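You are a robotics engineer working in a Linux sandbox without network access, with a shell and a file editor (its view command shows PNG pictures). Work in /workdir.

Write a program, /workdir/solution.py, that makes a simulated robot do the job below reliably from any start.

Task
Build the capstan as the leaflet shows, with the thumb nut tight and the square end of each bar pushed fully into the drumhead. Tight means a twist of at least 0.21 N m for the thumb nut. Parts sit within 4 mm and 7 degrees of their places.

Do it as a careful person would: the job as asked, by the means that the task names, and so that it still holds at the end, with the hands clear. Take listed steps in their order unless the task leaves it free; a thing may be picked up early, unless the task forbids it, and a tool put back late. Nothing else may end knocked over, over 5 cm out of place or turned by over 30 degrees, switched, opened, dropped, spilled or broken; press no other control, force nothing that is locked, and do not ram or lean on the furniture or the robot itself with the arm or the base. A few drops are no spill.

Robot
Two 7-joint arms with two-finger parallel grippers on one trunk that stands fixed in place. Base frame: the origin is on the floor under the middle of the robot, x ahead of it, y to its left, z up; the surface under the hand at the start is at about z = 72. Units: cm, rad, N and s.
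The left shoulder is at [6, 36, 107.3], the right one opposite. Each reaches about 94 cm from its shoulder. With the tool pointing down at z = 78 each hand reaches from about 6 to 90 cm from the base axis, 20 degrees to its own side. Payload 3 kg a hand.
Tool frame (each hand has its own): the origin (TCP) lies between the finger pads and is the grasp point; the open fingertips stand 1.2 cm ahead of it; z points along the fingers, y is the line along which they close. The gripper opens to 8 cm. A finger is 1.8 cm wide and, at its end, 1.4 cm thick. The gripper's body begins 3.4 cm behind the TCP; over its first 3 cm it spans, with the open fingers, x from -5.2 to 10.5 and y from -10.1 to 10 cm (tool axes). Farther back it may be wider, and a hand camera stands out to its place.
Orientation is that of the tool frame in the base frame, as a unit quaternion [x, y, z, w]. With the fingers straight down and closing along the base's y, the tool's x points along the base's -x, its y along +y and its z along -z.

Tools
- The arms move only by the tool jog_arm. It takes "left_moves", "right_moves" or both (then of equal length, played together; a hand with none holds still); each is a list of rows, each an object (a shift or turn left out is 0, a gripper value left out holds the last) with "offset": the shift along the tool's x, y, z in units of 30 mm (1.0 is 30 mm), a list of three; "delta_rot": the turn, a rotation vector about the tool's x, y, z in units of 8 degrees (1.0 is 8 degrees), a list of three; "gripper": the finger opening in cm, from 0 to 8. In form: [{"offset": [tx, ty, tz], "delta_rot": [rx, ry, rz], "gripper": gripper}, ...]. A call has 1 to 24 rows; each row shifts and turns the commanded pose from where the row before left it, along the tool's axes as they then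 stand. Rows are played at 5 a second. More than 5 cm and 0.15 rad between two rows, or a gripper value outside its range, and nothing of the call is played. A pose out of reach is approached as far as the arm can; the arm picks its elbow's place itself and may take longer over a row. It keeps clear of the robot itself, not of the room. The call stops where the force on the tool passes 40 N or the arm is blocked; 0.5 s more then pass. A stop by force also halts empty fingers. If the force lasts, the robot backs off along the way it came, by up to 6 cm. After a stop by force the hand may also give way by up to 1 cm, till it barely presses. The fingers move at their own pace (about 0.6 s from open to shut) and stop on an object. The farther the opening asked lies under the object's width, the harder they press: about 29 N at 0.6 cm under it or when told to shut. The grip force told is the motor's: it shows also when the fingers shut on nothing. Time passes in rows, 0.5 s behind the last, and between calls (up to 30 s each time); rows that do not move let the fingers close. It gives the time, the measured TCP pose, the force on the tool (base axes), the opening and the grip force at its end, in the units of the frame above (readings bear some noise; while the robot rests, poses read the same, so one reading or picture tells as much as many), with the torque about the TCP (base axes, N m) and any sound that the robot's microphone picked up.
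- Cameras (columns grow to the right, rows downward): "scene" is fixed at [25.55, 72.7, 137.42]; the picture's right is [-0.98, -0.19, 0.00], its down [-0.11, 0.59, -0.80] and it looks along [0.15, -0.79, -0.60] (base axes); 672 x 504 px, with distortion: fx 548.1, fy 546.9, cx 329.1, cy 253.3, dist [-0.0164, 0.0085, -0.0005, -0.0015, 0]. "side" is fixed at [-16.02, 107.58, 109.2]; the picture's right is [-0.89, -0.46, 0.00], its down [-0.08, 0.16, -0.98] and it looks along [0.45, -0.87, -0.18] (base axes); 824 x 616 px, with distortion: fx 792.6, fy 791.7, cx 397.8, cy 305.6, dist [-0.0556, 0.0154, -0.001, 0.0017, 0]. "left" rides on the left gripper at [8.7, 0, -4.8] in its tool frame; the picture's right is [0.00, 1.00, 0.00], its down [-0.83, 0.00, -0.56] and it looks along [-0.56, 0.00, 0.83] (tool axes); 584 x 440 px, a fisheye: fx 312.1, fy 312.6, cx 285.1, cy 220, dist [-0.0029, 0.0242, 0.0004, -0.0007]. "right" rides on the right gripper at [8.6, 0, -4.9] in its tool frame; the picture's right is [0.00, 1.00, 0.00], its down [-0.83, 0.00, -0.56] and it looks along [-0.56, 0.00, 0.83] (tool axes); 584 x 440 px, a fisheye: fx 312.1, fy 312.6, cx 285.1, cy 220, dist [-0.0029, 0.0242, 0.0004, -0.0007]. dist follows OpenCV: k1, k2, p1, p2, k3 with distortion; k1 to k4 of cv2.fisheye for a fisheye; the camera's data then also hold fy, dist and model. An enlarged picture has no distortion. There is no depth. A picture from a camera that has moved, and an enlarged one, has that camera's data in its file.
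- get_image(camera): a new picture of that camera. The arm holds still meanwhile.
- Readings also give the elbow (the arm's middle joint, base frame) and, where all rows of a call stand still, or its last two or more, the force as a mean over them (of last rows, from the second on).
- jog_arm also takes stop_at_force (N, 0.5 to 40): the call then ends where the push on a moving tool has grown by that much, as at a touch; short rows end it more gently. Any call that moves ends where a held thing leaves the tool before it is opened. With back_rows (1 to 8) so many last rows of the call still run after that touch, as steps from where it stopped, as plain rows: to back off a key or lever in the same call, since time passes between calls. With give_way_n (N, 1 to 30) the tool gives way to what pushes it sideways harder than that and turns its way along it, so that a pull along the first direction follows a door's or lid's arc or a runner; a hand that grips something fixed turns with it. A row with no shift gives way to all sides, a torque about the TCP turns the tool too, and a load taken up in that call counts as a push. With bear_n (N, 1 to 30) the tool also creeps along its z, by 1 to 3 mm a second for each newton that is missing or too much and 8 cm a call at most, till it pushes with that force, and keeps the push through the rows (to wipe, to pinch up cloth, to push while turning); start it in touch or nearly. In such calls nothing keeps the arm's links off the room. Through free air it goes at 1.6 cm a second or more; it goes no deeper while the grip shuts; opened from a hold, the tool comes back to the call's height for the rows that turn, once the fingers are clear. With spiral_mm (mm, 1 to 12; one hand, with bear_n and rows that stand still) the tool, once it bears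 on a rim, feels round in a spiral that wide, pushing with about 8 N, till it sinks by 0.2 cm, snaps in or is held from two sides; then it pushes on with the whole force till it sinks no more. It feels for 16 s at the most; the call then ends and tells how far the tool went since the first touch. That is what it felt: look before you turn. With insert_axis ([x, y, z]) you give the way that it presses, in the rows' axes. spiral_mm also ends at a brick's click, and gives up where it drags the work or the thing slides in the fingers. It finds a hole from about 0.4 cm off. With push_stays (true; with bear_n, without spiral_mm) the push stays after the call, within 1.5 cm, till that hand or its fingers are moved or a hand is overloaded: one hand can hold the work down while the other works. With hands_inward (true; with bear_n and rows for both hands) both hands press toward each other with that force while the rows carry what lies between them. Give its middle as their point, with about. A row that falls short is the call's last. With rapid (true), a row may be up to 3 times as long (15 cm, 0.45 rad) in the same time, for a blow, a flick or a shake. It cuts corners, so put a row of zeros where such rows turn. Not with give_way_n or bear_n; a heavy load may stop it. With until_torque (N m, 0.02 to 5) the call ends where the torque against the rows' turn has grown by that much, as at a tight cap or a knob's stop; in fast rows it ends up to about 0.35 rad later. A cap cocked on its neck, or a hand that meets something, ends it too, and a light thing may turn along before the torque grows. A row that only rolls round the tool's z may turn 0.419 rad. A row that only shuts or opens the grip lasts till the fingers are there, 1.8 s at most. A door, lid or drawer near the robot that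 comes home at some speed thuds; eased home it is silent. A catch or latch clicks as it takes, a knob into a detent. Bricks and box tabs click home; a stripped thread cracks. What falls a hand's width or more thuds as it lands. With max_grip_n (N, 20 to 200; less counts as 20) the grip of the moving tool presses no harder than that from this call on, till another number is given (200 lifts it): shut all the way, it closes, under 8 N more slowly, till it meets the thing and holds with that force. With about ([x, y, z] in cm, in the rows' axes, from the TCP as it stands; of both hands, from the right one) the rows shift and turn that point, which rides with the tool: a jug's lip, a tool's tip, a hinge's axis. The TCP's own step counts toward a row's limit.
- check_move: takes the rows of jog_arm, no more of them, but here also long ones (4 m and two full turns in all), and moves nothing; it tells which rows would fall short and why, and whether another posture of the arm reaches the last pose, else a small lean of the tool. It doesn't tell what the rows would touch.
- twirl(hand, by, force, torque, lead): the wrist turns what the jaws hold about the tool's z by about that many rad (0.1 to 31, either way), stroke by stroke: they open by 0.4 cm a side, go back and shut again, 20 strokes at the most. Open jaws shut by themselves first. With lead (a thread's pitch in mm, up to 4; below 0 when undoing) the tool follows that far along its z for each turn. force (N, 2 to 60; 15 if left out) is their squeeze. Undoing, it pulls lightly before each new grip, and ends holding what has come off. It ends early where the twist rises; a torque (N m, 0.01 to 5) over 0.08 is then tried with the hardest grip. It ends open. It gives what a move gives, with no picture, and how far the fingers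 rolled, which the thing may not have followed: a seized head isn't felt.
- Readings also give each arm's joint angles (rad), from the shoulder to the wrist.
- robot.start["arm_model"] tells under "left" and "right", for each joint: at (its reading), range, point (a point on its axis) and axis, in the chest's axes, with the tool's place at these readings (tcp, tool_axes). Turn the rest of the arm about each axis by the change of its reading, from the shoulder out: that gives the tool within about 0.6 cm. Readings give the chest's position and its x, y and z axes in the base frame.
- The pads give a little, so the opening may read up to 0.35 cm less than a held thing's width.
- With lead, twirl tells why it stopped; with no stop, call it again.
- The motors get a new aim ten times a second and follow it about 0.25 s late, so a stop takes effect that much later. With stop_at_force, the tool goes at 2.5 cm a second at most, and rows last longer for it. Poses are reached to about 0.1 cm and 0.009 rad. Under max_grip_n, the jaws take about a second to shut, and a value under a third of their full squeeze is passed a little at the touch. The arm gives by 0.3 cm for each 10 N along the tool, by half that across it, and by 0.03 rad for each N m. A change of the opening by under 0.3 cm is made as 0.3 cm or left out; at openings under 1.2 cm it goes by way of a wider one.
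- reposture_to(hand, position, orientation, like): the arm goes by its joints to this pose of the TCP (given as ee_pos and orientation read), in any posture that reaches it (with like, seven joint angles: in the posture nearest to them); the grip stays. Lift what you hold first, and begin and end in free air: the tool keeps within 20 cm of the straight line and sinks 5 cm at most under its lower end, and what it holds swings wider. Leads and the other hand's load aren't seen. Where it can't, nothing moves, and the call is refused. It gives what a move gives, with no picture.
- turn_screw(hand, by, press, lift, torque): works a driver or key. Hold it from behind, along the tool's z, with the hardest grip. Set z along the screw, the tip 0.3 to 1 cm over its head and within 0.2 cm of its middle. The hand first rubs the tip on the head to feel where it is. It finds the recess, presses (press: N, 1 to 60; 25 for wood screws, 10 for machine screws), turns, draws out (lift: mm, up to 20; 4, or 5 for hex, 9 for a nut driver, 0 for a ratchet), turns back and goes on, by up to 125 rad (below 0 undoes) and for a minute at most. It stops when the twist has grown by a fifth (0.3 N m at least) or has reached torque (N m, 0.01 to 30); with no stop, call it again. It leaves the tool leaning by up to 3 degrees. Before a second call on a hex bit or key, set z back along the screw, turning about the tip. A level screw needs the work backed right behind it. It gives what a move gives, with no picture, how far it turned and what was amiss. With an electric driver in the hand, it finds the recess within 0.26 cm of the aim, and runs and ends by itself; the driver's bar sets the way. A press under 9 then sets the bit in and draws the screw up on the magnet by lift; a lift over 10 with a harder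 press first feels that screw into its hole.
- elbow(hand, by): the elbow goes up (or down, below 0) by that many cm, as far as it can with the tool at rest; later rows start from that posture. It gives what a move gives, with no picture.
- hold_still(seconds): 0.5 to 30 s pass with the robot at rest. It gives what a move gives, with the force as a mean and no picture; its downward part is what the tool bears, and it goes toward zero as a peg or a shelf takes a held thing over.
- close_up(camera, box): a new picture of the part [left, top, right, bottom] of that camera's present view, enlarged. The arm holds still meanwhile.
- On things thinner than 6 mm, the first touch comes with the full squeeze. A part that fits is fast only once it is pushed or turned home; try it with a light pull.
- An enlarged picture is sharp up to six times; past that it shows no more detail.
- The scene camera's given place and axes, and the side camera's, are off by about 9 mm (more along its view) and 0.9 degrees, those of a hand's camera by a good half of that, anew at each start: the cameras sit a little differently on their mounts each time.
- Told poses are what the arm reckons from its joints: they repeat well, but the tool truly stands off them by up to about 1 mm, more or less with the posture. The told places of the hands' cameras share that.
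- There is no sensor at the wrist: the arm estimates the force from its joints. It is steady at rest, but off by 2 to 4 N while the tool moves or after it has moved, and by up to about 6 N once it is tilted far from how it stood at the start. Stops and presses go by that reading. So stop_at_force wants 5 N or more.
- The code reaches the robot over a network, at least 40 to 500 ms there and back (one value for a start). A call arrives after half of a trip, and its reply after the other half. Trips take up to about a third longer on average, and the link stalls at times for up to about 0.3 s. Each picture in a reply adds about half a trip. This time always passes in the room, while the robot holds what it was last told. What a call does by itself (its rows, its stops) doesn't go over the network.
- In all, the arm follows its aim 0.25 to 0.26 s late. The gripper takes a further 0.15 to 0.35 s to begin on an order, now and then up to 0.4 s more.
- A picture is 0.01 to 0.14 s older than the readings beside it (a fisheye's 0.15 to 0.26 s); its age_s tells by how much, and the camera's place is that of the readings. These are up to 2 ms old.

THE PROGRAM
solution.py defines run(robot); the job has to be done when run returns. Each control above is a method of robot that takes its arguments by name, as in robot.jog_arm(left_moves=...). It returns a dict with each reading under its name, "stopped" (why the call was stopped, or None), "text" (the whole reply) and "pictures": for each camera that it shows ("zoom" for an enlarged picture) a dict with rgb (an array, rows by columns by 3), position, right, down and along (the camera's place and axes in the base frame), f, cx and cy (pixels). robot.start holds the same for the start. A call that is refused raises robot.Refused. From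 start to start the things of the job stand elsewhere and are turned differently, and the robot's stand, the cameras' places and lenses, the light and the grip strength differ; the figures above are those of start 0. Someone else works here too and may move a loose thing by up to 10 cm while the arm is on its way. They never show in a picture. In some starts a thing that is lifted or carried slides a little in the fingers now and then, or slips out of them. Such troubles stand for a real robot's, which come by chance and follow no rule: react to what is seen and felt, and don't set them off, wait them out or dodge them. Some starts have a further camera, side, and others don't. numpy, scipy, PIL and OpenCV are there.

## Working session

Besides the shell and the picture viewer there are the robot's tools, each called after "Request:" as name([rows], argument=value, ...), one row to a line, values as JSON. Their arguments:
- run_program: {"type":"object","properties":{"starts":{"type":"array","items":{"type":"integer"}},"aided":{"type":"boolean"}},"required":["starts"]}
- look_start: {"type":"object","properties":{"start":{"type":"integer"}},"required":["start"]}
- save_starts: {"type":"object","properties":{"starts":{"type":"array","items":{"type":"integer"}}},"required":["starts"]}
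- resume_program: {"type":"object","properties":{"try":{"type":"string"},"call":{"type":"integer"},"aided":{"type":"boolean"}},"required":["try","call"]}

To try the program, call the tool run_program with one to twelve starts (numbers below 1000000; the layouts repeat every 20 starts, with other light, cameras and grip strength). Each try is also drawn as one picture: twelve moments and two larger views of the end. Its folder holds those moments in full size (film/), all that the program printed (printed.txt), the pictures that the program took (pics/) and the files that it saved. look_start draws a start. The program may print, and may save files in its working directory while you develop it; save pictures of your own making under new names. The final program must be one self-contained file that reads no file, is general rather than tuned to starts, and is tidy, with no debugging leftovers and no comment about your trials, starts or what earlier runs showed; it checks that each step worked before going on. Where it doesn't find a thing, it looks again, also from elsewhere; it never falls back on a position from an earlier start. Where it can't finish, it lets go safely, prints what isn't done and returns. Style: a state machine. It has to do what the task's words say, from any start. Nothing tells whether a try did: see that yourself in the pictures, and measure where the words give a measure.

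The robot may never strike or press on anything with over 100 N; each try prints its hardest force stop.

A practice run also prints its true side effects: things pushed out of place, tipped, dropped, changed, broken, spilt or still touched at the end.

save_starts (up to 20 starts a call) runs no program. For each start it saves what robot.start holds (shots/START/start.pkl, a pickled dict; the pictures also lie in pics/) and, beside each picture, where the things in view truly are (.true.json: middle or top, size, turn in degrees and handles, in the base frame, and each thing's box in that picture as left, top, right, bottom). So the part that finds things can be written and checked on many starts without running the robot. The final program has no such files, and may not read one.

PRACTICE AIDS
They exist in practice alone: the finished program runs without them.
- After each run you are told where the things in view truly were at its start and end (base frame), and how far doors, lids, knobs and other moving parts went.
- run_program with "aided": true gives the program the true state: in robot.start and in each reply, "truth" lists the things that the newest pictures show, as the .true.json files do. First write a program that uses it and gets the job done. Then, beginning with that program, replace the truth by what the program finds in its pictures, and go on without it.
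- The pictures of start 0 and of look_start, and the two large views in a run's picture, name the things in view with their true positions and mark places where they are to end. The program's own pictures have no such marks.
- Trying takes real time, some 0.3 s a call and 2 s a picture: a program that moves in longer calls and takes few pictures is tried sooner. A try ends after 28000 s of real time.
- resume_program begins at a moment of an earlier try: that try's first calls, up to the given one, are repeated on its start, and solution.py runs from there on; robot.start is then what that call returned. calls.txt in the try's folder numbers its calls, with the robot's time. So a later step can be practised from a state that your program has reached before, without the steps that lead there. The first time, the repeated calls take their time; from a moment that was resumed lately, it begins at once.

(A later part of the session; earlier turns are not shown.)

```bash
cd /workdir; cat src/e_hand.py src/f_bench.py
```

```text
# ----------------------------------------------------------------------------
# The arms and hands
# ----------------------------------------------------------------------------

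DOWN = np.diag([-1.0, 1.0, -1.0, 1.0])
OUT_OF_REACH = 1000.0
FREE_LEVEL = MAT_LEVEL + 15.0


class Trouble(Exception):
    """A step did not go as planned."""


def stance(position, yaw, tilt=0.0):
    """A tool pose with the fingers down; its camera stands out opposite to yaw and rises with tilt."""
    return pose(position) @ turn(Z, yaw) @ turn(Y, tilt) @ DOWN


def yaw_of(tool):
    return heading(tool[:3, 1]) - 90


class Arm:
    """The joints of one arm: what it can reach, and in which posture."""

    def __init__(self, start, side):
        model = start["arm_model"][side]
        self.sign = 1 if side == "left" else -1
        self.zero, self.points, self.axes = (np.array(model[key], float) for key in ("at", "point", "axis"))
        self.limits = np.array(model["range"]).T + [[0.1], [-0.1]]
        self.home = pose(model["tcp"], np.array(model["tool_axes"]).T)
        self.chest = pose(start["chest position"], np.array(start["chest axes"]).T)
        self.shoulder = carry(self.chest, self.points[0])

    def chain(self, joints):
        """The tool's pose, and a point on each joint's axis with that axis."""
        link, points, axes = self.chest, [], []
        for point, axis, angle in zip(self.points, self.axes, joints - self.zero):
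            points.append(carry(link, point))
            axes.append(link[:3, :3] @ axis)
            rotation = cv2.Rodrigues(axis * angle)[0]
            link = link @ pose(point - rotation @ point, rotation)
        return link @ self.home, np.array(points), np.array(axes)

    def bearing(self, point):
        return heading(point - self.shoulder)

    def stretch(self, tool):
        """The least distance from shoulder to wrist for a tool pose; the straight arm has 71.9."""
        x, y, z = carry(inverse(tool), self.shoulder)
        return np.hypot(np.hypot(x, y) - 8.8, z + 20.7)

    def posture(self, tool):
        """Joint angles for a tool pose, with the elbow upright or else leaning inward; None if there are none."""
        if not 21.8 < self.stretch(tool) < 71.0:
            return None

        def misses(joints, weight):
            there = self.chain(joints)[0]
            turned = cv2.Rodrigues(there[:3, :3] @ tool[:3, :3].T)[0].ravel()
            return np.r_[(there - tool)[:3, 3], 30 * turned, weight * joints[2]]

        def slopes(joints, weight):
            there, points, axes = self.chain(joints)
            return np.vstack([np.cross(axes, there[:3, 3] - points).T, 30 * axes.T, weight * np.eye(7)[2]])

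        bearing = self.bearing(tool[:3, 3])
        roll = wrap(self.sign * (yaw_of(tool) - bearing) + 23) - 23
        joints = np.clip(np.radians([-self.sign * bearing, 15, 0, 115, 0, 45, roll]), *self.limits)
        for weight in (1.0, 0.2):
            result = least_squares(misses, joints, slopes, self.limits, ftol=1e-4, max_nfev=40, args=(weight,))
            joints = result.x
            if np.linalg.norm(result.fun[:6]) < 0.1:
                return joints
        return None

    def strain(self, tool):
        """Near 0 for an easy pose; grows as the arm straightens, folds up or leans."""
        joints = self.posture(tool)
        if joints is None:
            return OUT_OF_REACH
        _, points, _ = self.chain(joints)
        across = unit(np.cross(points[1] - points[3], points[5] - points[3]))
        stretch = self.stretch(tool)
        return np.exp((stretch - 68.0) / 2) + np.exp((22.0 - stretch) / 2) + 2 * across[2] ** 2


class Hand:
    """One arm with its gripper, its camera and the part that it holds."""

    def __init__(self, robot, readings, side):
        self.robot, self.readings, self.side = robot, readings, side
        self.arm = Arm(robot.start, side)
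        self.aim = self.pose
        self.lens = View(robot.start["pictures"][side])
        self.mount = inverse(self.pose) @ self.lens.pose
        self.white = None
        self.load = None

    def reading(self, name):
        return np.array(self.readings[f"{self.side}_{name}"], float)

    @property
    def pose(self):
        return pose(self.reading("ee_pos"), Rotation.from_quat(self.reading("orientation")).as_matrix())

    @property
    def opening(self):
        return float(self.reading("grip_width"))

    @property
    def fingers(self):
        return Body(finger_shape(round(max(self.opening, 0.1), 1)), self.pose)

    @property
    def held(self):
        """The part in the fingers, in the base frame; load has it in the tool frame."""
        return Body(self.load.shape, self.pose @ self.load.pose)

    def room(self, tool, opening, obstacles):
        """The least gap that the gripper and its camera would leave at a pose."""
        return min(clearance(Body(finger_shape(round(opening, 1)) + PALM, tool), obstacles),
                   clearance(Body([CAMERA], tool @ self.mount), obstacles))

    def lowest(self, tool):
        """The height of the lowest point of the gripper and its load at a pose."""
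        points = [carry(self.mount, CAMERA.points), PALM[0].points, self.fingers.shape[0].points]
        if self.load:
            points.append(self.load.points)
        return carry(tool, np.concatenate(points))[:, 2].min()

    def call(self, control, **arguments):
        """Use a control that moves this hand; tells why it stopped early, if it did."""
        try:
            reply = getattr(self.robot, control)(**arguments)
        except self.robot.Refused as refusal:
            raise Trouble(f"{control} was refused: {refusal}")
        self.readings.update(reply)
        self.aim = self.pose
        return reply["stopped"]

    def path(self, goals, step):
        """Poses from the present aim through the goals, no further apart than one row may be."""
        poses = [self.aim]
        for goal in goals:
            start = poses[-1]
            way = untwist(inverse(start) @ goal)
            count = np.ceil(max(np.linalg.norm(way[:3]) / step, np.linalg.norm(way[3:]) / min(0.14, step / 10), 1e-3))
            poses += [start @ twist(way * share) for share in np.arange(1, count + 1) / count]
        return poses

    def play(self, poses, opening=None, **options):
        """Lead the tool through the poses; tells why it stopped early, if it did."""
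        steps = [untwist(inverse(a) @ b) for a, b in zip(poses, poses[1:])]
        rows = [{"offset": (s[:3] / 3).tolist(), "delta_rot": (np.degrees(s[3:]) / 8).tolist()} for s in steps]
        if opening is not None:
            rows[0]["gripper"] = float(opening)
        stopped = None
        for first in range(0, len(rows), 24):
            stopped = stopped or self.call("jog_arm", **{f"{self.side}_moves": rows[first:first + 24]}, **options)
        miss = untwist(inverse(poses[-1]) @ self.pose)
        if not stopped and "bear_n" not in options and np.linalg.norm(miss[:3]) < 0.6:
            self.aim = poses[-1] @ twist(0.25 * miss)
        return stopped

    def arrive(self, goal, stopped):
        if stopped:
            raise Trouble(f"the {self.side} hand was stopped: {stopped}")
        if np.linalg.norm((self.pose - goal)[:3, 3]) > 1.0 or turn_between(self.pose, goal) > 4:
            raise Trouble(f"the {self.side} hand falls short of its goal")

    def go(self, *goals, step=4.5, opening=None):
        """Move in straight lines through free air."""
        poses = self.path(goals, step)
        self.arrive(goals[-1], self.play(poses + poses[-1:], opening))

    def swing(self, goal, floor, splits=4):
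        """Move by the joints into a chosen posture, in stages wherever the hand would sag under floor."""
        start, end = self.reading("joint angles"), self.arm.posture(goal)
        if end is None:
            raise Trouble(f"the {self.side} hand cannot reach its goal")
        passed = [self.arm.chain(joints)[0] for joints in np.linspace(start, end, 11)]
        if splits and min(map(self.lowest, passed)) < floor:
            halfway = stance((self.aim + goal)[:3, 3] / 2, yaw_of(passed[5]))
            self.swing(self.over(halfway, floor + 2), floor, splits - 1)
            self.swing(goal, floor, splits - 1)
        else:
            orientation = Rotation.from_matrix(goal[:3, :3]).as_quat()
            self.arrive(goal, self.call("reposture_to", hand=self.side, position=goal[:3, 3].tolist(),
                                        orientation=orientation.tolist(), like=end.tolist()))

    def over(self, tool, level):
        """The pose raised till all that hangs from the arm is above level, and kept well within reach."""
        raised = shift(z=max(0.0, level - self.lowest(tool))) @ tool
        outward = unit((raised[:3, 3] - self.arm.shoulder) * (1, 1, 0))
        stretch = self.arm.stretch(raised)
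        return pose(outward * (np.clip(stretch, 23.5, 69.5) - stretch)) @ raised

    def travel(self, goal, opening=None):
        """Rise above all that stands on the bench, go across and come down to the goal."""
        start, end = self.over(self.aim, FREE_LEVEL), self.over(goal, FREE_LEVEL)
        if turn_between(start, end) < 20 and np.linalg.norm((end - start)[:3, 3]) < 12:
            self.go(start, end, goal, opening=opening)
            return
        if not np.allclose(start, self.aim, atol=0.2) or abs((opening or self.opening) - self.opening) > 0.2:
            self.go(start, opening=opening)
        self.swing(end, FREE_LEVEL - 1.3)
        if not np.allclose(end, goal, atol=0.2):
            self.go(goal)

    def feel(self, goal, force, step=0.5):
        """Move until the goal is reached or the push has grown by force; true at a touch."""
        return bool(self.play(self.path([goal], step), stop_at_force=force))

    def set_fingers(self, opening):
        self.play([self.aim] * 3, opening)

    def camera_stance(self, point, yaw, tilt, distance):
        """The tool pose from which the camera has the point in its middle at that distance."""
        tool = stance((0, 0, 0), yaw, tilt)
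        return pose(point - carry(tool @ self.mount, distance * Z)) @ tool

    def look(self, points=None):
        """A picture from the hand's camera, enlarged to just show the points if there are any."""
        if points is None:
            picture = self.robot.get_image(camera=self.side)["pictures"][self.side]
        else:
            pixels = self.lens.lens(carry(inverse(self.pose @ self.mount), points))
            size = np.array([self.lens.width, self.lens.height]) - 1
            low, high = np.clip(pixels.min(0), 0, size), np.clip(pixels.max(0), 0, size)
            half = np.clip(np.max(high - low) / 2 + 8, 40, size / 2)
            middle = np.clip((low + high) / 2, half, size - half)
            window = [int(value) for value in (*(middle - half), *(middle + half))]
            picture = self.robot.close_up(camera=self.side, box=window)["pictures"]["zoom"]
        view = View(picture)
        view.tool, view.fingers = self.pose, self.fingers
        view.pose = view.tool @ self.mount
        if self.white is None:
            self.white = mat_hue(view)
        view.white = self.white
        return view


# ----------------------------------------------------------------------------
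# What is known of the bench
# ----------------------------------------------------------------------------

HOLE_DEPTH = 2.4
SIXTHS = range(0, 360, 60)


class Place:
    """Where a part belongs, in the barrel's frame; turns are the yaws that it may have there."""

    def __init__(self, kind, name, where, turns=(0,)):
        self.kind, self.name, self.where, self.turns = kind, name, where, turns
        self.filled = False


def leaflet_places():
    """The places in the order of the leaflet's steps."""
    whelp = shift(BARREL_FLAT + 0.03, 0, DECK_TOP)
    bar = shift(DRUM_RADIUS - HOLE_DEPTH, 0, BARREL_TOP + HOLE_LEVEL)
    return [*(Place(WHELPS, f"whelp {n + 1}", turn(Z, yaw) @ whelp) for n, yaw in enumerate(SIXTHS)),
            Place(DRUMHEADS, "drumhead", shift(z=BARREL_TOP), SIXTHS),
            Place(NUTS, "thumb nut", shift(z=BARREL_TOP + HUB_TOP), range(0, 360, 30)),
            *(Place(BARS, f"bar {n + 1}", turn(Z, yaw) @ bar) for n, yaw in enumerate(SIXTHS))]


def hole_yaw(views, drumhead, others):
    """By how many degrees the bar holes in the rim are turned from the drumhead's x axis."""
    angles = np.radians(np.arange(0, 360, 0.25))
    outward = np.column_stack([np.cos(angles), np.sin(angles), 0 * angles])
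    half = round(4 * np.degrees(HOLE_MOUTH / 2 / DRUM_RADIUS))
    score = np.zeros(240)
    for view in views:
        rings = [carry(drumhead.pose, DRUM_RADIUS * outward + (HOLE_LEVEL + z) * Z) for z in (-0.2, 0, 0.15, 0.3)]
        pixels = view.project(np.array(rings))
        light = np.log(view.colours(pixels).sum(-1) + DARK).mean(0)
        sight = rings[1] - view.eye
        facing = -np.sum(unit(sight) * (outward @ drumhead.pose[:3, :3].T), 1)
        free = cast([view.fingers, *others], view.eye, unit(sight))[0] > np.linalg.norm(sight, axis=1)
        seen = ndimage.minimum_filter1d((facing > 0.15) & free & view.shows(pixels).all(0), 25, mode="wrap")
        rise = ndimage.gaussian_filter1d(light, 3, order=1, mode="wrap") * facing * seen
        score += (np.roll(rise, -half) - np.roll(rise, half)).reshape(6, -1).sum(0)
    return wrap(np.argmax(score) / 4, 60), score.max()


def find_mat(views):
    """The mat as a flat box."""
    corners = []
    for view in views:
        plan = Plan(view, (20, -60), (100, 60))
        mask = cv2.morphologyEx(np.uint8(plan.mask(["mat"])), cv2.MORPH_OPEN, np.ones((9, 9)))
        labels, count = ndimage.label(grown(mask, 6))
        if count:
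            patch = (mask > 0) & (labels == 1 + np.argmax(np.bincount(labels.ravel())[1:]))
            spans = [np.nonzero(counts > 0.25 * counts.max())[0][[0, -1]] for counts in (patch.sum(0), patch.sum(1))]
            corners.append(plan.low + CELL * np.transpose(spans))
    if not corners:
        raise Trouble("the mat is not in view")
    low, high = np.concatenate(corners).min(0), np.concatenate(corners).max(0)
    return Body([box(*zip(low, high), (TABLE_LEVEL, MAT_LEVEL), "mat")], np.eye(4))


class Bench:
    """The barrel with what has been fitted to it, the mat and the loose parts."""

    def __init__(self, barrel, mat):
        self.barrel, self.mat = barrel, mat
        self.places = leaflet_places()
        self.loose = {kind: [] for kind in (DRUMHEADS, WHELPS, BARS, NUTS)}
        self.stands = []

    @property
    def bounds(self):
        return self.mat.points[:, :2].min(0), self.mat.points[:, :2].max(0)

    def seat(self, place):
        return self.barrel.pose @ place.where

    def built(self, but=None):
        fitted = [place for place in self.places if place.filled and place is not but]
        return [self.barrel] + [Body(place.kind.shape, self.seat(place)) for place in fitted]

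    def things(self, but=None):
        """All that stands on the mat, except for one loose part."""
        loose = [body for bodies in self.loose.values() for body in bodies if body is not but]
        return self.built() + self.stands + loose

    def take_stock(self, views):
        """Note the loose parts that the views show on the mat and the table round it, short of the leaflet."""
        low, high = self.bounds
        plans = [Plan(view, low - (8, 14), high + (5, 14)) for view in views]
        for bodies in self.loose.values():
            bodies.clear()
        for kind, bodies in self.loose.items():
            if all(place.filled for place in self.places if place.kind is kind):
                continue
            sighted = []
            for plan in plans:
                for body in spot(plan, kind, self.things()):
                    distance = np.linalg.norm(body.middle - plan.eye)
                    if body.middle[0] < high[0] + 3 and all(distance < np.linalg.norm(body.middle - other.eye) + 3 for other in plans):
                        sighted.append((distance, body))
            for _, body in sorted(sighted, key=lambda sighting: sighting[0]):
                if all(np.linalg.norm((body.middle - other.middle)[:2]) > 2.5 for other in bodies):
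                    bodies.append(body)
```

```bash
cd /workdir; cat src/g_grips.py src/h_job.py
```

```text
# ----------------------------------------------------------------------------
# Ways to hold the parts
# ----------------------------------------------------------------------------

class Grip:
    """The tool's pose in the part's frame, the width between the pads and how little the grip is liked."""

    def __init__(self, tool, width, cost=0.0):
        self.tool, self.width, self.cost = tool, width, cost


SPARE_OPENING = 1.4

# Grips with which a part can be put in its place.
FITTING_GRIPS = {
    WHELPS: [Grip(stance((1.17, 0, WHELP_HEIGHT), 180, -6), 0.8)],
    DRUMHEADS: [Grip(stance((0, 0, DRUM_TOP + 1.4 + abs(tilt) / 140), yaw, tilt), 4.2, abs(tilt) / 15)
                for yaw in range(30, 360, 60) for tilt in (0, 15, -15)],
    NUTS: [Grip(stance((0, 0, 1.45), yaw), 2.7) for yaw in range(0, 360, 15)],
    BARS: [Grip(stance((3.9, 0, height), 180, tilt), 0.8, cost)
           for height, tilt, cost in ((0.37, 0, 0.0), (0.92, 0, 0.3), (0.7, 8, 0.6), (1.0, 8, 0.8))],
}

# Further grips, to move a part to where it can be taken better.
MOVING_GRIPS = {
    WHELPS: [],
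    DRUMHEADS: [],
    NUTS: [],
    BARS: [Grip(stance((3.4, 0, 0.92), 0), 0.8, 0.4)],
}


def hindrance(hand, bench, tool, width, others):
    """How awkward it is to stand at a pose with the fingers open round a width."""
    opening = width + SPARE_OPENING
    if tool[2, 2] > -0.5 or hand.lowest(tool) < TABLE_LEVEL + 0.07 or hand.room(tool, opening, [bench.mat]) < 0.07:
        return OUT_OF_REACH
    room = hand.room(tool, opening, others)
    return OUT_OF_REACH if room < 0.05 else 1 - room + hand.arm.strain(tool)


def easiest_turn(hand, seat, place, hold):
    """Of the yaws that a part may have in its place, the one that points the tool away from the shoulder."""
    bearing = hand.arm.bearing(seat[:3, 3])
    return min(place.turns, key=lambda yaw: abs(wrap(yaw_of(seat @ turn(Z, yaw) @ inverse(hold)) - bearing)))


def fitting_strain(hand, bench, place, grip):
    """How awkward it is to bring a part to its place in that grip."""
    seat = bench.seat(place) @ shift(HOLE_DEPTH + 0.6 if place.kind is BARS else 0)
    return hand.arm.strain(seat @ turn(Z, easiest_turn(hand, seat, place, inverse(grip.tool))) @ grip.tool)


def best_fitting(hands, bench, place, part, others):
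    """(cost, hand, grip) of the best way to take a part and put it straight in its place."""
    ways = []
    for hand in hands:
        for grip in FITTING_GRIPS[place.kind]:
            tool = part.pose @ grip.tool
            cost = grip.cost + hindrance(hand, bench, tool, grip.width, others)
            if cost < OUT_OF_REACH:
                cost += abs(wrap(yaw_of(tool) - hand.arm.bearing(part.position))) / 400 + hand.arm.stretch(tool) / 200
                cost += fitting_strain(hand, bench, place, grip)
            ways.append((cost, hand, grip))
    return min(ways, key=lambda way: way[0])


def free_spot(bench, kind, others):
    """A point on the mat, near the robot and the barrel, with room for a part and the fingers."""
    margin = kind.radius + 1.5
    spots = np.stack(np.meshgrid(*(np.arange(a + margin, b - margin) for a, b in zip(*bench.bounds))), -1)
    spots = spots.reshape(-1, 2)
    taken = np.concatenate([carry(body.pose, solid.wire)[:, :2] for body in others for solid in body.shape])
    room = cKDTree(taken).query(spots)[0] - kind.radius
    return spots[np.argmax(np.minimum(room, 4.0) - 0.05 * np.linalg.norm(spots - (45, 0), axis=1))]


def best_move(hands, bench, place, part, others):
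    """(hand, grip, rest) to set a part down upright where it can be taken for fitting; None if there is no way."""
    kind = place.kind
    where = shift(*free_spot(bench, kind, others))
    rests = [where @ body.pose for body in resting(kind.shape, UPRIGHT, range(0, 360, 30))]
    rests = [(best_fitting(hands, bench, place, Body(kind.shape, rest), others)[0], rest) for rest in rests]
    takes = [(grip.cost + hindrance(hand, bench, part.pose @ grip.tool, grip.width, others), hand, grip)
             for hand in hands for grip in FITTING_GRIPS[kind] + MOVING_GRIPS[kind]]
    best, way = OUT_OF_REACH, None
    for take, hand, grip in sorted(takes, key=lambda item: item[0]):
        for fitting, rest in sorted(rests, key=lambda item: item[0]):
            if take + fitting < best:
                cost = take + fitting + hindrance(hand, bench, rest @ grip.tool, grip.width, others)
                if cost < best:
                    best, way = cost - 0.2, (hand, grip, rest)
    return way


# ----------------------------------------------------------------------------
# The job
# ----------------------------------------------------------------------------

class State(Enum):
    FIND_BARREL = auto()
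    CALIBRATE = auto()
    SURVEY = auto()
    CHOOSE = auto()
    MEASURE = auto()
    GRASP = auto()
    SET_DOWN = auto()
    SEAT_WHELP = auto()
    SEAT_DRUMHEAD = auto()
    START_NUT = auto()
    TIGHTEN_NUT = auto()
    PUSH_BAR = auto()
    CHECK = auto()
    RECOVER = auto()
    FINISH = auto()


FITTING_STATES = {WHELPS: State.SEAT_WHELP, DRUMHEADS: State.SEAT_DRUMHEAD, NUTS: State.START_NUT, BARS: State.PUSH_BAR}
LOOKOUTS = ((0, 0, 25), (-8, -6, 25), (6, 6, 10), (-8, 6, 10), (6, -6, 25))
WORTH_A_MOVE = 3.0
MOST_TROUBLES = 6


class Job:
    """The state machine; each state is the method of its name and returns the next state."""

    def __init__(self, robot):
        readings = dict(robot.start)
        self.hands = [Hand(robot, readings, side) for side in ("left", "right")]
        self.hand = self.hands[0]
        self.bench = self.place = self.part = self.grip = self.rest = None
        self.views, self.letdowns = [], []
        self.troubles = self.overviews = 0

    def run(self, state=State.FIND_BARREL):
        while state is not None:
            try:
                state = getattr(self, state.name.lower())()
            except Trouble as trouble:
                print(f"{state.name}: {trouble}")
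                self.troubles += 1
                state = State.RECOVER

    # ---- moving and looking ----

    @staticmethod
    def park(hand):
        corner = stance((34, 36 * hand.arm.sign, 106), 0)
        if np.linalg.norm((hand.pose - corner)[:3, 3]) > 2:
            hand.travel(corner)

    def use(self, hand):
        self.hand = hand
        self.park(next(other for other in self.hands if other is not hand))
        return hand

    def overview(self, x, y):
        """A wide picture from each hand; each new call takes them from somewhere else."""
        ahead, aside, tilt = LOOKOUTS[self.overviews % len(LOOKOUTS)]
        self.overviews += 1
        for hand in sorted(self.hands, key=lambda hand: hand.arm.sign * hand.pose[1, 3]):
            lookout = stance((x + ahead, y + aside + 19 * hand.arm.sign, 106), 0, tilt)
            hand.travel(hand.over(lookout, FREE_LEVEL), opening=None if hand.load else 8)
        return [hand.look() for hand in self.hands]

    def look_at(self, point, swerve, radius):
        """An enlarged picture of a point, taken from swerve degrees beside the arm's own direction."""
        hand = self.hand
        yaw = hand.arm.bearing(point) + swerve * hand.arm.sign
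        tools = [(abs(more) / 30 + abs(tilt + 8) / 30, hand.camera_stance(point, yaw + more, tilt, 24))
                 for tilt in (-8, 8, 25) for more in (0, 20, -20, -40)]
        _, tool = min(tools, key=lambda item: item[0] + 4 * hand.arm.strain(item[1]))
        hand.travel(tool, opening=8)
        return hand.look(point + radius * np.r_[np.eye(3), -np.eye(3)])

    # ---- getting to know the bench ----

    def find_barrel(self):
        views = self.overview(54, 0)
        mat = find_mat(views)
        low, high = mat.points[:, :2].min(0), mat.points[:, :2].max(0)
        found = [(fit([view], barrel, [view.fingers], (1, 1, 0.3, 0, 0, 5), 1.5), barrel)
                 for view in views for barrel in spot(Plan(view, low - 8, high + 8), BARRELS)]
        share, barrel = max(found, key=lambda item: item[0], default=(0, None))
        if share < 0.5:
            raise Trouble("the barrel is not in view")
        self.bench = Bench(barrel, mat)
        self.overviews = 0
        return State.CALIBRATE

    def calibrate(self):
        """Find how each camera truly sits on its hand, from pictures all round the barrel."""
        barrel = self.bench.barrel
        for hand in self.hands[::-1]:
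            self.use(hand)
            point = barrel.position + 3 * Z
            views = []
            for yaw, tilt in ((80, -8), (80, 25), (0, 25), (0, -8), (-80, -8), (-80, 25), (-160, 20), (-160, 0)):
                tool = hand.camera_stance(point, hand.arm.bearing(point) + yaw * hand.arm.sign, tilt, 25)
                if hand.arm.strain(tool) < 1.5 and len(views) < 6:
                    hand.travel(tool)
                    views.append(hand.look(barrel.points))
            for reach in (1.5, 0.3):
                mount, place = hand.mount, shift(z=MAT_LEVEL - barrel.position[2]) @ barrel.pose

                def arrange(values):
                    hand.mount, barrel.pose = mount @ twist(values[:6]), place @ shift(*values[6:8]) @ turn(Z, values[8])
                    for view, play in zip(views, values[9:].reshape(-1, 2)):
                        view.pose = view.tool @ hand.mount @ shift(*play)

                spread = [0.5, 0.5, 0.5, 0.01, 0.01, 0.01, 0.7, 0.7, 2.0] + [ARM_PLAY] * (2 * len(views))
                share = adjust([(view, barrel) for view in views], [], arrange, spread, reach)
                barrel.pose = max((barrel.pose, barrel.pose @ turn(Z, 90)), key=lambda place: agreement(
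                    views, Body(BARREL[3:4], place), [Body(BARREL[:3], place)]))
            print("calibrated", hand.side, len(views), share, hand.mount[:3, 3], barrel.position, heading(barrel.pose[:3, 0]))
        return State.SURVEY

    def survey(self):
        x, y, _ = self.bench.mat.middle
        views = self.overview(x, y)
        if self.overviews == 1:
            self.bench.mat = find_mat(views)
            print('mat', self.bench.bounds)
        self.bench.take_stock(views)
        for kind, bodies in self.bench.loose.items():
            print(kind.name, [(b.middle.round(1).tolist(), round(heading(b.pose[:3, 0])), round(float(b.pose[2, 2]), 1)) for b in bodies])
        return State.CHOOSE

    # ---- taking a part ----

    def choose(self):
        """Pick the next place of the leaflet, a part for it and the hand that looks at that part."""
        bench = self.bench
        empty = [place for place in bench.places if not place.filled]
        if not empty:
            return State.FINISH
        kind = empty[0].kind
        places, parts = [place for place in empty if place.kind is kind], bench.loose[kind]
        if not parts:
            if self.overviews > 2 * len(LOOKOUTS):
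                return State.FINISH
            return State.SURVEY
        grip = FITTING_GRIPS[kind][0]
        puts = np.array([[fitting_strain(hand, bench, place, grip) for place in places] for hand in self.hands])
        takes = np.array([[np.exp(hand.arm.stretch(stance(part.middle, 0)) / 8 - 8) for part in parts] for hand in self.hands])
        costs = np.minimum(puts[:, :, None] + takes[:, None, :], 2 * WORTH_A_MOVE + takes[:, None, :])
        doubts = [sum(np.linalg.norm(part.middle - point) < 2.5 for point in self.letdowns) for part in parts]
        pairs = zip(*linear_sum_assignment(costs.min(0) + 10 * np.array(doubts)))
        row, column = min(pairs, key=lambda pair: 100 * doubts[pair[1]] + np.linalg.norm(parts[pair[1]].middle - bench.barrel.position))
        self.place, self.part = places[row], parts[column]
        self.use(self.hands[np.argmin(takes[:, column])])
        print("CHOSE", self.place.name, round(heading(bench.seat(self.place)[:3, 0])), self.hand.side, self.part.middle)
        return State.MEASURE

    def measure(self):
        """Find the chosen part's pose from two sides."""
        bench, part, kind = self.bench, self.part, self.place.kind
        others, point = bench.things(but=part), part.middle
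        self.views = []
        for swerve in (0, 75):
            self.views.append(self.look_at(point, swerve, kind.radius + 2.5))
            if not guess_poses(self.views, kind, point, bench.built()):
                return self.forget_part()
        share, found = locate(self.views, kind, point, bench.built(), others)
        if share < 0.42:
            return self.forget_part()
        part.pose, part.shape = found.pose, found.shape
        bench.loose[kind] = [body for body in bench.loose[kind] if body is part or np.linalg.norm((body.middle - part.middle)[:2]) > 1.5]
        if kind is DRUMHEADS:
            yaw, strength = hole_yaw(self.views, part, others)
            print("holes", yaw, strength)
            part.pose = part.pose @ turn(Z, yaw)
        if kind is BARS:
            part.pose = max((part.pose @ turn(X, roll) for roll in range(0, 360, 90)), key=lambda place: place[2, 2])
        print("measured", share, part.position, heading(part.pose[:3, 0]), part.pose[:3, 2], part.shape is WHELP_IN_HOLDER)
        return State.GRASP

    def forget_part(self):
        print("no", self.place.kind.name, "at", self.part.middle)
        self.letdowns.append(self.part.middle)
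        self.bench.loose[self.place.kind].remove(self.part)
        return State.CHOOSE

    def grasp(self):
        """Take the part so that it can be fitted, or else so that it can be set down better."""
        bench, part, kind = self.bench, self.part, self.place.kind
        others = bench.things(but=part)
        cost, hand, grip = best_fitting(self.hands, bench, self.place, part, others)
        self.rest = None
        move = best_move(self.hands, bench, self.place, part, others) if cost > WORTH_A_MOVE + 2 * getattr(part, "moves", 0) else None
        print("way", cost, hand.side, untwist(grip.tool), move and (move[0].side, untwist(move[2])))
        if move:
            hand, grip, self.rest = move
        elif cost >= OUT_OF_REACH:
            raise Trouble(f"the {kind.name} cannot be taken as it lies")
        self.grip = grip
        self.use(hand)
        hand.travel(part.pose @ grip.tool @ shift(z=-3.5), opening=min(8.0, grip.width + 3.5))
        view = hand.look(part.points)
        around = [view.fingers, *others]
        fit([view, *self.views], part, around, (0.2, 0.2, 0.2, 2, 2, 2), 0.4)
        if fit([view], part, around, (0.08, 0.08, 0.03, 0.1, 0.1, 0.1), 0.2) < 0.3:
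            raise Trouble(f"the {kind.name} is no longer where it was")
        tool = part.pose @ grip.tool
        hand.go(tool @ shift(z=-2.2), opening=grip.width + SPARE_OPENING)
        if hand.feel(tool, 10):
            raise Trouble("the fingers met something")
        load = Body(kind.shape, inverse(hand.pose) @ part.pose)
        if part.shape is WHELP_IN_HOLDER:
            bench.stands.append(Body(HOLDER, part.pose))
        print("hold planned", untwist(grip.tool @ load.pose))
        hand.set_fingers(0)
        if abs(hand.opening - grip.width) > 0.3:
            raise Trouble(f"the fingers missed the {kind.name}")
        hand.load = load
        bench.loose[kind].remove(part)
        hand.go(shift(z=2) @ hand.aim, step=1.0)
        return State.SET_DOWN if move else FITTING_STATES[kind]

    # ---- putting it in its place ----

    def sight_load(self):
        """Measure how the part sits in the fingers."""
        hand = self.hand
        part = hand.held
        view = hand.look(np.r_[part.points + 0.5, part.points - 0.5])
        share = fit([view], part, [view.fingers, *self.bench.built()], (0.15, 0.04, 0.15, 0.5, 2, 0.7), 0.4, pivot=view.tool)
        if share < 0.2:
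            raise Trouble("the part is not seen in the fingers")
        hand.load.pose = inverse(view.tool) @ part.pose
        print("hold seen", untwist(self.grip.tool @ hand.load.pose))
        return view

    def sight_barrel(self):
        view = self.hand.look(self.bench.barrel.points)
        around = [view.fingers, *self.bench.built(), *([self.hand.held] if self.hand.load else [])]
        if fit([view], self.bench.barrel, around, (0.3, 0.3, 0.15, 0.2, 0.2, 1), 0.5) < 0.4:
            raise Trouble("the barrel is no longer where it was")
        return view

    def tool_for(self, offset, yaw=0):
        """The tool pose that has the held part at an offset from its place."""
        return self.bench.seat(self.place) @ offset @ turn(Z, yaw) @ inverse(self.hand.load.pose)

    def gap(self):
        """Where the held part is, in the frame of its place."""
        return carry(inverse(self.bench.seat(self.place)), self.hand.held.position)

    def insert(self, goal, out, yaw=0):
        """Push the held part in against the way out; where it catches, feel round for the opening."""
        hand = self.hand
        for force in (10, 14):
            hand.feel(self.tool_for(goal, yaw), force, 0.2)
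            print("felt", self.gap())
            if self.gap() @ out < 0.25:
                return
        axis = -(inverse(hand.pose) @ self.bench.seat(self.place))[:3, :3] @ out
        hand.play([hand.aim] * 3, bear_n=12, spiral_mm=3, insert_axis=axis.tolist())
        print("spiral", self.gap())
        if self.gap() @ out > 0.25:
            raise Trouble(f"the {self.place.kind.name} does not go in")

    def let_go(self, spare):
        hand = self.hand
        hand.load = None
        hand.set_fingers(hand.opening + spare)
        hand.go(hand.aim @ shift(z=-2.5), step=1.0)

    def set_down(self):
        hand, bench, kind = self.hand, self.bench, self.place.kind
        hand.travel(shift(z=2) @ self.rest @ inverse(hand.load.pose))
        self.sight_load()
        tool = self.rest @ inverse(hand.load.pose)
        hand.go(shift(z=0.6) @ tool, step=1.0)
        hand.feel(tool, 6, 0.15)
        part = hand.held
        part.moves = getattr(self.part, "moves", 0) + 1
        bench.loose[kind].append(part)
        self.let_go(SPARE_OPENING)
        self.part = part
        return State.MEASURE

    def seat_whelp(self):
        hand = self.hand
        hand.travel(self.tool_for(shift(1.0, 0, 2.0)))
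        self.sight_load()
        self.sight_barrel()
        hand.go(self.tool_for(shift(-0.02, 0, 1.6)), step=0.6)
        print("above", self.gap())
        self.insert(shift(-0.02), Z)
        self.let_go(0.65)
        return State.CHECK

    def seat_drumhead(self):
        hand, bench = self.hand, self.bench
        yaw = easiest_turn(hand, bench.seat(self.place), self.place, hand.load.pose)
        above = self.tool_for(shift(z=5.0), yaw)
        hand.travel(pose(7 * unit(above[:3, 0] * (-1, -1, 0))) @ above)
        view = self.sight_load()
        self.sight_barrel()
        turned, strength = hole_yaw([view], hand.held, [])
        print("holes", turned, strength)
        hand.load.pose = hand.load.pose @ turn(Z, turned)
        hand.go(self.tool_for(shift(z=5.0), yaw), self.tool_for(shift(z=4.4), yaw), step=2.0)
        print("above", self.gap())
        self.insert(UPRIGHT, Z, yaw)
        self.let_go(1.8)
        return State.CHECK

    def start_nut(self):
        hand, bench = self.hand, self.bench
        yaw = easiest_turn(hand, bench.seat(self.place), self.place, hand.load.pose)
        hand.travel(self.tool_for(shift(z=3.5), yaw) @ shift(-3))
        self.sight_load()
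        self.sight_barrel()
        hand.go(self.tool_for(shift(z=2.0), yaw), self.tool_for(shift(z=1.1), yaw), step=1.5)
        print("above", self.gap())
        hand.feel(self.tool_for(UPRIGHT, yaw), 6, 0.15)
        print("touch", self.gap())
        return State.TIGHTEN_NUT

    def tighten_nut(self):
        hand = self.hand
        for _ in range(4):
            hand.call("twirl", hand=hand.side, by=16, force=25, torque=0.28, lead=1.25)
            print("twirled", self.gap())
            if "twist" in hand.readings["text"]:
                break
        hand.set_fingers(0)
        for _ in range(3):
            hand.play(hand.path([hand.aim @ turn(Z, 10)], 0.5) + [hand.aim @ turn(Z, 10)] * 3)
        self.let_go(1.5)
        return State.CHECK

    def push_bar(self):
        hand, bench = self.hand, self.bench
        hand.travel(min((self.tool_for(shift(HOLE_DEPTH + 1.0, aside, 7.0)) for aside in (2.2, -2.2)), key=hand.arm.stretch))
        seat = next(place for place in bench.places if place.kind is DRUMHEADS)
        self.sight_load()
        view = self.sight_barrel()
        drum = Body(DRUMHEAD, bench.seat(seat))
        around = [view.fingers, hand.held, *bench.built(but=seat)]
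        fit([view], drum, around, (0.1, 0.1, 0.05, 0.2, 0.2, 0), 0.3)
        turned, strength = hole_yaw([view], drum, around)
        print("holes", turned, strength)
        where = self.place.where
        self.place.where = inverse(bench.barrel.pose) @ drum.pose @ turn(Z, turned) @ inverse(seat.where) @ where
        hand.go(*(self.tool_for(shift(HOLE_DEPTH + out, 0, up)) for out, up in ((0.8, 3.0), (0.8, 0), (0.4, 0))), step=2.0)
        print("before", self.gap())
        hand.feel(self.tool_for(shift(-0.15)), 6, 0.2)
        print("pushed", self.gap())
        if self.gap()[0] > 0.15:
            hand.feel(self.tool_for(shift(-0.15)), 8, 0.2)
            print("pushed", self.gap())
        if self.gap()[0] > 0.3:
            raise Trouble("the bar does not go in")
        self.let_go(1.0)
        return State.CHECK

    def check(self):
        """See that the part stays in its place once it has been let go."""
        hand, bench, place = self.hand, self.bench, self.place
        hand.go(hand.aim @ shift(z=-3.0), opening=min(8.0, hand.opening + 3))
        part = Body(place.kind.shape, bench.seat(place))
        view = hand.look(np.r_[part.points, bench.barrel.points])
        around = [view.fingers, part, *bench.built()]
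        fit([view], bench.barrel, around, (0.3, 0.3, 0.15, 0.2, 0.2, 1), 0.5)
        part.pose = bench.seat(place)
        share = fit([view], part, around, (0.15, 0.15, 0.15, 2, 2, 2), 0.4)
        print("CHECK", place.name, share, untwist(inverse(bench.seat(place)) @ part.pose))
        place.filled = True
        self.troubles = self.overviews = 0
        return State.CHOOSE

    def recover(self):
        hand = self.hand
        if self.troubles > 2 or self.bench is None:
            return None
        hand.look()
        if hand.load and hand.opening > self.grip.width - 0.4:
            return None
        hand.load = None
        hand.set_fingers(hand.opening + 1)
        hand.go(shift(z=4) @ hand.aim)
        self.survey()
        return State.CHOOSE

    def finish(self):
        for hand in self.hands:
            self.park(hand)
        return None


def run(robot):
    Job(robot).run()
```

```bash
cd /workdir; cat dev/hooks.py dev/res.py dev/skip.py dev/dv.py; ls runs; ls runs/026_start13 | head -30; ls runs/026_start13 | wc -l; du -sh runs
```

```text
# ---- development hooks ----
import pickle as _pk, time as _time
def stance_angles(tool): return Rotation.from_matrix((tool @ DOWN)[:3, :3]).as_euler('ZXY', degrees=True)
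np.set_printoptions(precision=2, suppress=True, linewidth=200)
_N=[0]; _C=[0]; _T0=_time.time()
_look=Hand.look
def _look2(self,points=None):
    v=_look(self,points); _C[0]+=1; _N[0]+=1; v.n=_N[0]
    d={k:x for k,x in v.__dict__.items() if k not in('smooth','rgb','fingers')}; d['opening']=self.opening; d['side']=self.side; d['t']=self.readings['t']
    d['png']=cv2.imencode('.png',v.rgb.astype(np.uint8))[1]
    _pk.dump(d,open(f'v{v.n:03d}.pkl','wb')); print(f'  look v{v.n:03d}',self.side,'wide' if points is None else 'zoom'); return v
Hand.look=_look2
_call=Hand.call
def _call2(self,control,**a):
    r=_call(self,control,**a); _C[0]+=1; R=self.readings; s=self.side
    rows=a.get(s+'_moves',[]); opt={k:(np.round(x,2).tolist() if isinstance(x,(list,float)) else x) for k,x in a.items() if 'moves' not in k and k not in('hand','position','orientation','like')}
    print(f"    t{R['t']} {s[0]} {control[:5]} {len(rows)} {opt if opt else ''} p{self.pose[:3,3]} a{stance_angles(self.pose).round(1)} F{self.reading('ft_force').round(0)} M{self.reading('moment')} w{self.opening} j{np.degrees(self.reading('joint angles')).round().astype(int).tolist()}".replace(', ',' '), (r or '').replace('the force on the tool changed by as much as was asked','TOUCH').split('; the comm')[0][:150])
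    txt=R.get('text','')
    if control not in('jog_arm','reposture_to') or 'sound' in txt or 'heard' in txt or 'spiral_mm' in a or 'bear_n' in a:
        txt=' | '.join(l for l in txt.split('\n') if l and not l.startswith(('left_','right_','chest','t:')))[:600]
        if txt: print('      TEXT',txt)
    return r
Hand.call=_call2
_fit=fit
def _dots(im,px,col):
    for u in px:
        if np.all(np.abs(u)<1e4): cv2.circle(im,(int(u[0]*8),int(u[1]*8)),5,col,-1,cv2.LINE_AA,3)
_F=[]
def fit(views,body,others,spread,reach,pivot=None,**k):
    p0=body.pose; r=_fit(views,body,others,spread,reach,pivot,**k)
    name=next((n for n,s in globals().items() if s is body.shape),'?')
    _F.append((name,[getattr(v,'n',0) for v in views],p0,body.pose,r))
    _pk.dump(_F,open('fits.pkl','wb'))
    d=untwist(inverse(p0)@body.pose)
    print(f'  fit#{len(_F)-1} {name} {[getattr(v,"n",0) for v in views]} share {r:.2f} at {body.position} d {d[:3]} {np.degrees(d[3:]).round(1)}')
    return r
_ARM=[None]; _ainit=Arm.__init__
def _ainit2(self,start,side): _ARM[0]=start['arm_model']; _ainit(self,start,side)
Arm.__init__=_ainit2
_choose=Job.choose
def _choose2(self):
    b=self.bench
    def pb(x): return (next(n for n,s in globals().items() if s is x.shape),x.pose)
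    st=dict(arm=_ARM[0],barrel=b.barrel.pose,mat=b.mat.points,places=[(p.name,p.where,p.filled) for p in b.places],stands=[pb(x) for x in b.stands],
            loose={k.name:[pb(x) for x in v] for k,v in b.loose.items()},hands=[(h.mount,h.aim,h.white,{k:v for k,v in h.lens.__dict__.items() if k not in('rgb','smooth')}) for h in self.hands],t=self.hands[0].readings['t'])
    _pk.dump(st,open(f"state_{st['t']:.1f}.pkl",'wb')); print('STATE',st['t'],'call',_C[0],'real',round(_time.time()-_T0),'cpu',round(_time.process_time()))
    return _choose(self)
Job.choose=_choose2
def restore(robot,path):
    st=_pk.load(open(path,'rb')); job=Job.__new__(Job); R=dict(robot.start); job.hands=[]
    for side,(m,aim,white,lens) in zip(('left','right'),st['hands']):
        class Fake: start={**robot.start,'arm_model':st['arm'],'pictures':{side:dict(rgb=np.zeros((2,2,3)),right=X,down=Y,along=Z,position=X,f=1,cx=1,cy=1)}}
        h=Hand(Fake,R,side); h.robot=robot; h.lens.__dict__.update(lens); h.mount,h.aim,h.white=m,aim,white; job.hands.append(h)
    hands=job.hands
    class Fake2: start={**robot.start,'arm_model':st['arm'],'pictures':{s:Fake.start['pictures'][side] for s in('left','right')}}
    job.__init__(Fake2); job.hands=hands; job.robot=robot
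    b=job.bench=Bench(Body(BARREL,st['barrel']),Body([Solid(st['mat'],'mat')],np.eye(4)))
    for p in b.places:
        for n,w,f in st['places']:
            if n==p.name: p.where,p.filled=w,f
    mk=lambda x: Body(globals()[x[0]],x[1])
    b.stands=[mk(x) for x in st['stands']]
    b.loose={k:[mk(x) for x in st['loose'].get(k.name,[])] for k in (DRUMHEADS,WHELPS,BARS,NUTS)}
    return job

def run(robot):
    restore(robot,'/workdir/runs/012_start0/state_92.0.pkl').run(State.CHOOSE)

_lp=leaflet_places
def leaflet_places(): return _lp()[6:]
import sys,glob,pickle,json,os
import numpy as np,cv2
np.set_printoptions(precision=3,suppress=True,linewidth=200)
for f in sorted(glob.glob('/workdir/src/[a-y]_*.py')): exec(compile(open(f).read(),f,'exec'))
def load(path,err=np.eye(4)):
    d=pickle.load(open(path,'rb')); v=View(list(d['pictures'].values())[0]); v.pose=v.pose@err; v.reply=d; return v
def loadpic(png,err=np.eye(4)):
    c=json.load(open(png[:-4]+'.json')); c['rgb']=cv2.imread(png)[:,:,::-1]; v=View(c); v.pose=v.pose@err; return v
def bright(v,g=0.65,k=1):
    im=(255*(v.rgb[:,:,::-1]/255.)**g).astype(np.uint8).copy()
    return cv2.resize(im,None,fx=k,fy=k,interpolation=cv2.INTER_CUBIC) if k!=1 else im
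def dots(im,px,col,k=1,r=0):
    for u in np.atleast_2d(px):
        if np.all(np.abs(u)<1e4): cv2.circle(im,(int(((u[0]+.5)*k-.5)*8),int(((u[1]+.5)*k-.5)*8)),max(4,r*8),col,-1,cv2.LINE_AA,3)
def overlay(v,bodies,k=1,im=None,col=(0,255,0),sp=6):
    if im is None: im=bright(v,k=k)
    for b in bodies:
        e=carry(inverse(b.pose),v.eye)
        for s in b.shape:
            p,t=s.outline(e,b.pose[2,:3],sp*np.linalg.norm(e-s.middle)/v.focal[0])
            if not len(p): continue
            P=carry(b.pose,p); d=np.linalg.norm(P-v.eye,axis=1)
            ok=cast(bodies,v.eye,unit(P-v.eye))[0]>d-0.1
            dots(im,v.project(P[ok]),col,k)
    return im
def tile(ims,cols,path=None,H=None):
    if H: ims=[cv2.resize(i,(int(i.shape[1]*H/i.shape[0]),H),interpolation=cv2.INTER_AREA) for i in ims]
    h=max(i.shape[0] for i in ims); ims=[np.pad(i,((0,h-i.shape[0]),(0,0),(0,0))) for i in ims]
    rows=[np.hstack(ims[i:i+cols]) for i in range(0,len(ims),cols)]
    W=max(r.shape[1] for r in rows)
    out=np.vstack([np.pad(r,((0,0),(0,W-r.shape[1]),(0,0))) for r in rows])
    cv2.imwrite(path or '/workdir/m1.png',out)
def truth(s):
    th={}
    for f in glob.glob(f'/workdir/shots/{s}/pics/*.true.json'):
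        for t in json.load(open(f))['things']: th[(t['name'],tuple(t['centre']))]=t
    return list(th.values())
def true_bodies(things):
    out=[]
    for t in things:
        c=np.array(t['centre']); R=turn(Z,t['yaw']); n=t['name']
        if n=='capstan barrel': out.append(('barrel',Body(BARREL,pose(c)@R@shift(z=-5.85))))
        if n=='capstan whelp': out.append(('whelp',Body(WHELP,pose(c)@R@shift(-1.08,0,-2.9))))
        if n=='capstan bar': out.append(('bar',Body(BAR,pose(c)@R@shift(-5.2))))
        if n=='drumhead': out.append(('drum',Body(DRUMHEAD,pose(c)@R@shift(z=-1.62))))
        if n=='thumb nut': out.append(('nut',Body(NUT,pose(c)@R@shift(z=-.9))))
    return out
def lv(run,n):
    r=glob.glob(f'/workdir/runs/{run}*')[0]; d=pickle.load(open(f'{r}/v{n:03d}.pkl','rb'))
    v=View.__new__(View); v.__dict__.update(d); v.rgb=cv2.imdecode(d['png'],1).astype(np.float32); v.smooth=cv2.GaussianBlur(v.rgb,(0,0),0.8)
    v.fingers=Body(finger_shape(max(d['opening'],.1)),v.tool); return v
def fits(run): return pickle.load(open(glob.glob(f'/workdir/runs/{run}*')[0]+'/fits.pkl','rb'))
def show(run,ns,cols=3,H=440,path=None,raw=False,g=0.65):
    try: F=fits(run)
    except Exception: F=[]
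    ims=[]
    for n in ns:
        v=lv(run,n); im=bright(v,g); best={}
        for name,vs,p0,p1,r in F:
            key=(name,tuple(np.round(p1[:2,3]/2.5)))
            if n in vs and name!='?' and r>=best.get(key,(0,))[0]: best[key]=(r,Body(globals()[name],p1))
        if not raw:
            for r,b in best.values(): overlay(v,[b],im=im,sp=9,col=(0,255,0) if r>.55 else (0,0,255))
        cv2.putText(im,str(n),(5,25),0,0.8,(255,255,255),2); ims.append(im)
    tile(ims,cols,path,H)
def diag(v,body,others,g=0.6,k=1,mag=6):
    im=bright(v,g,k); p,n,st=expected_edges(v,body,others); px=v.project(carry(body.pose,p))
    off,good=find_edges(v,px,n,st,6.0)
    for u,nn,o,gd in zip(px,n,off,good):
        dots(im,u,(0,255,0) if gd and abs(o)<1.5 else (0,255,255) if gd else (255,0,255),k,1)
        if gd: cv2.line(im,tuple(np.int32(u*k*8)),tuple(np.int32((u+mag*o*nn)*k*8)),(255,255,255),1,cv2.LINE_AA,3)
    return im
002_start0
003_start0
004_start0
005_start0
006_start0
007_start0
008_start19
008_start4
008_start9
009_start0
010_start0
011_start0
012_start0
013_start0
014_start0
015_start0
016_start0
017_start0
018_start0
019_start0
020_start0
021_start0
022_start0
023_start0
024_start1
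025_start19
025_start2
026_start13
026_start19
026_start3
026_start4
026_start5
026_start8
calls.txt
film
film.png
fits.pkl
pics
printed.txt
solution.py
state_135.9.pkl
state_177.2.pkl
state_220.8.pkl
state_258.6.pkl
state_296.4.pkl
state_341.6.pkl
state_536.8.pkl
state_54.7.pkl
state_583.1.pkl
state_673.6.pkl
state_723.5.pkl
state_765.5.pkl
state_820.5.pkl
state_879.7.pkl
state_99.6.pkl
v001.pkl
v002.pkl
v003.pkl
v004.pkl
v005.pkl
v006.pkl
v007.pkl
v008.pkl
124
1.1G	runs
```

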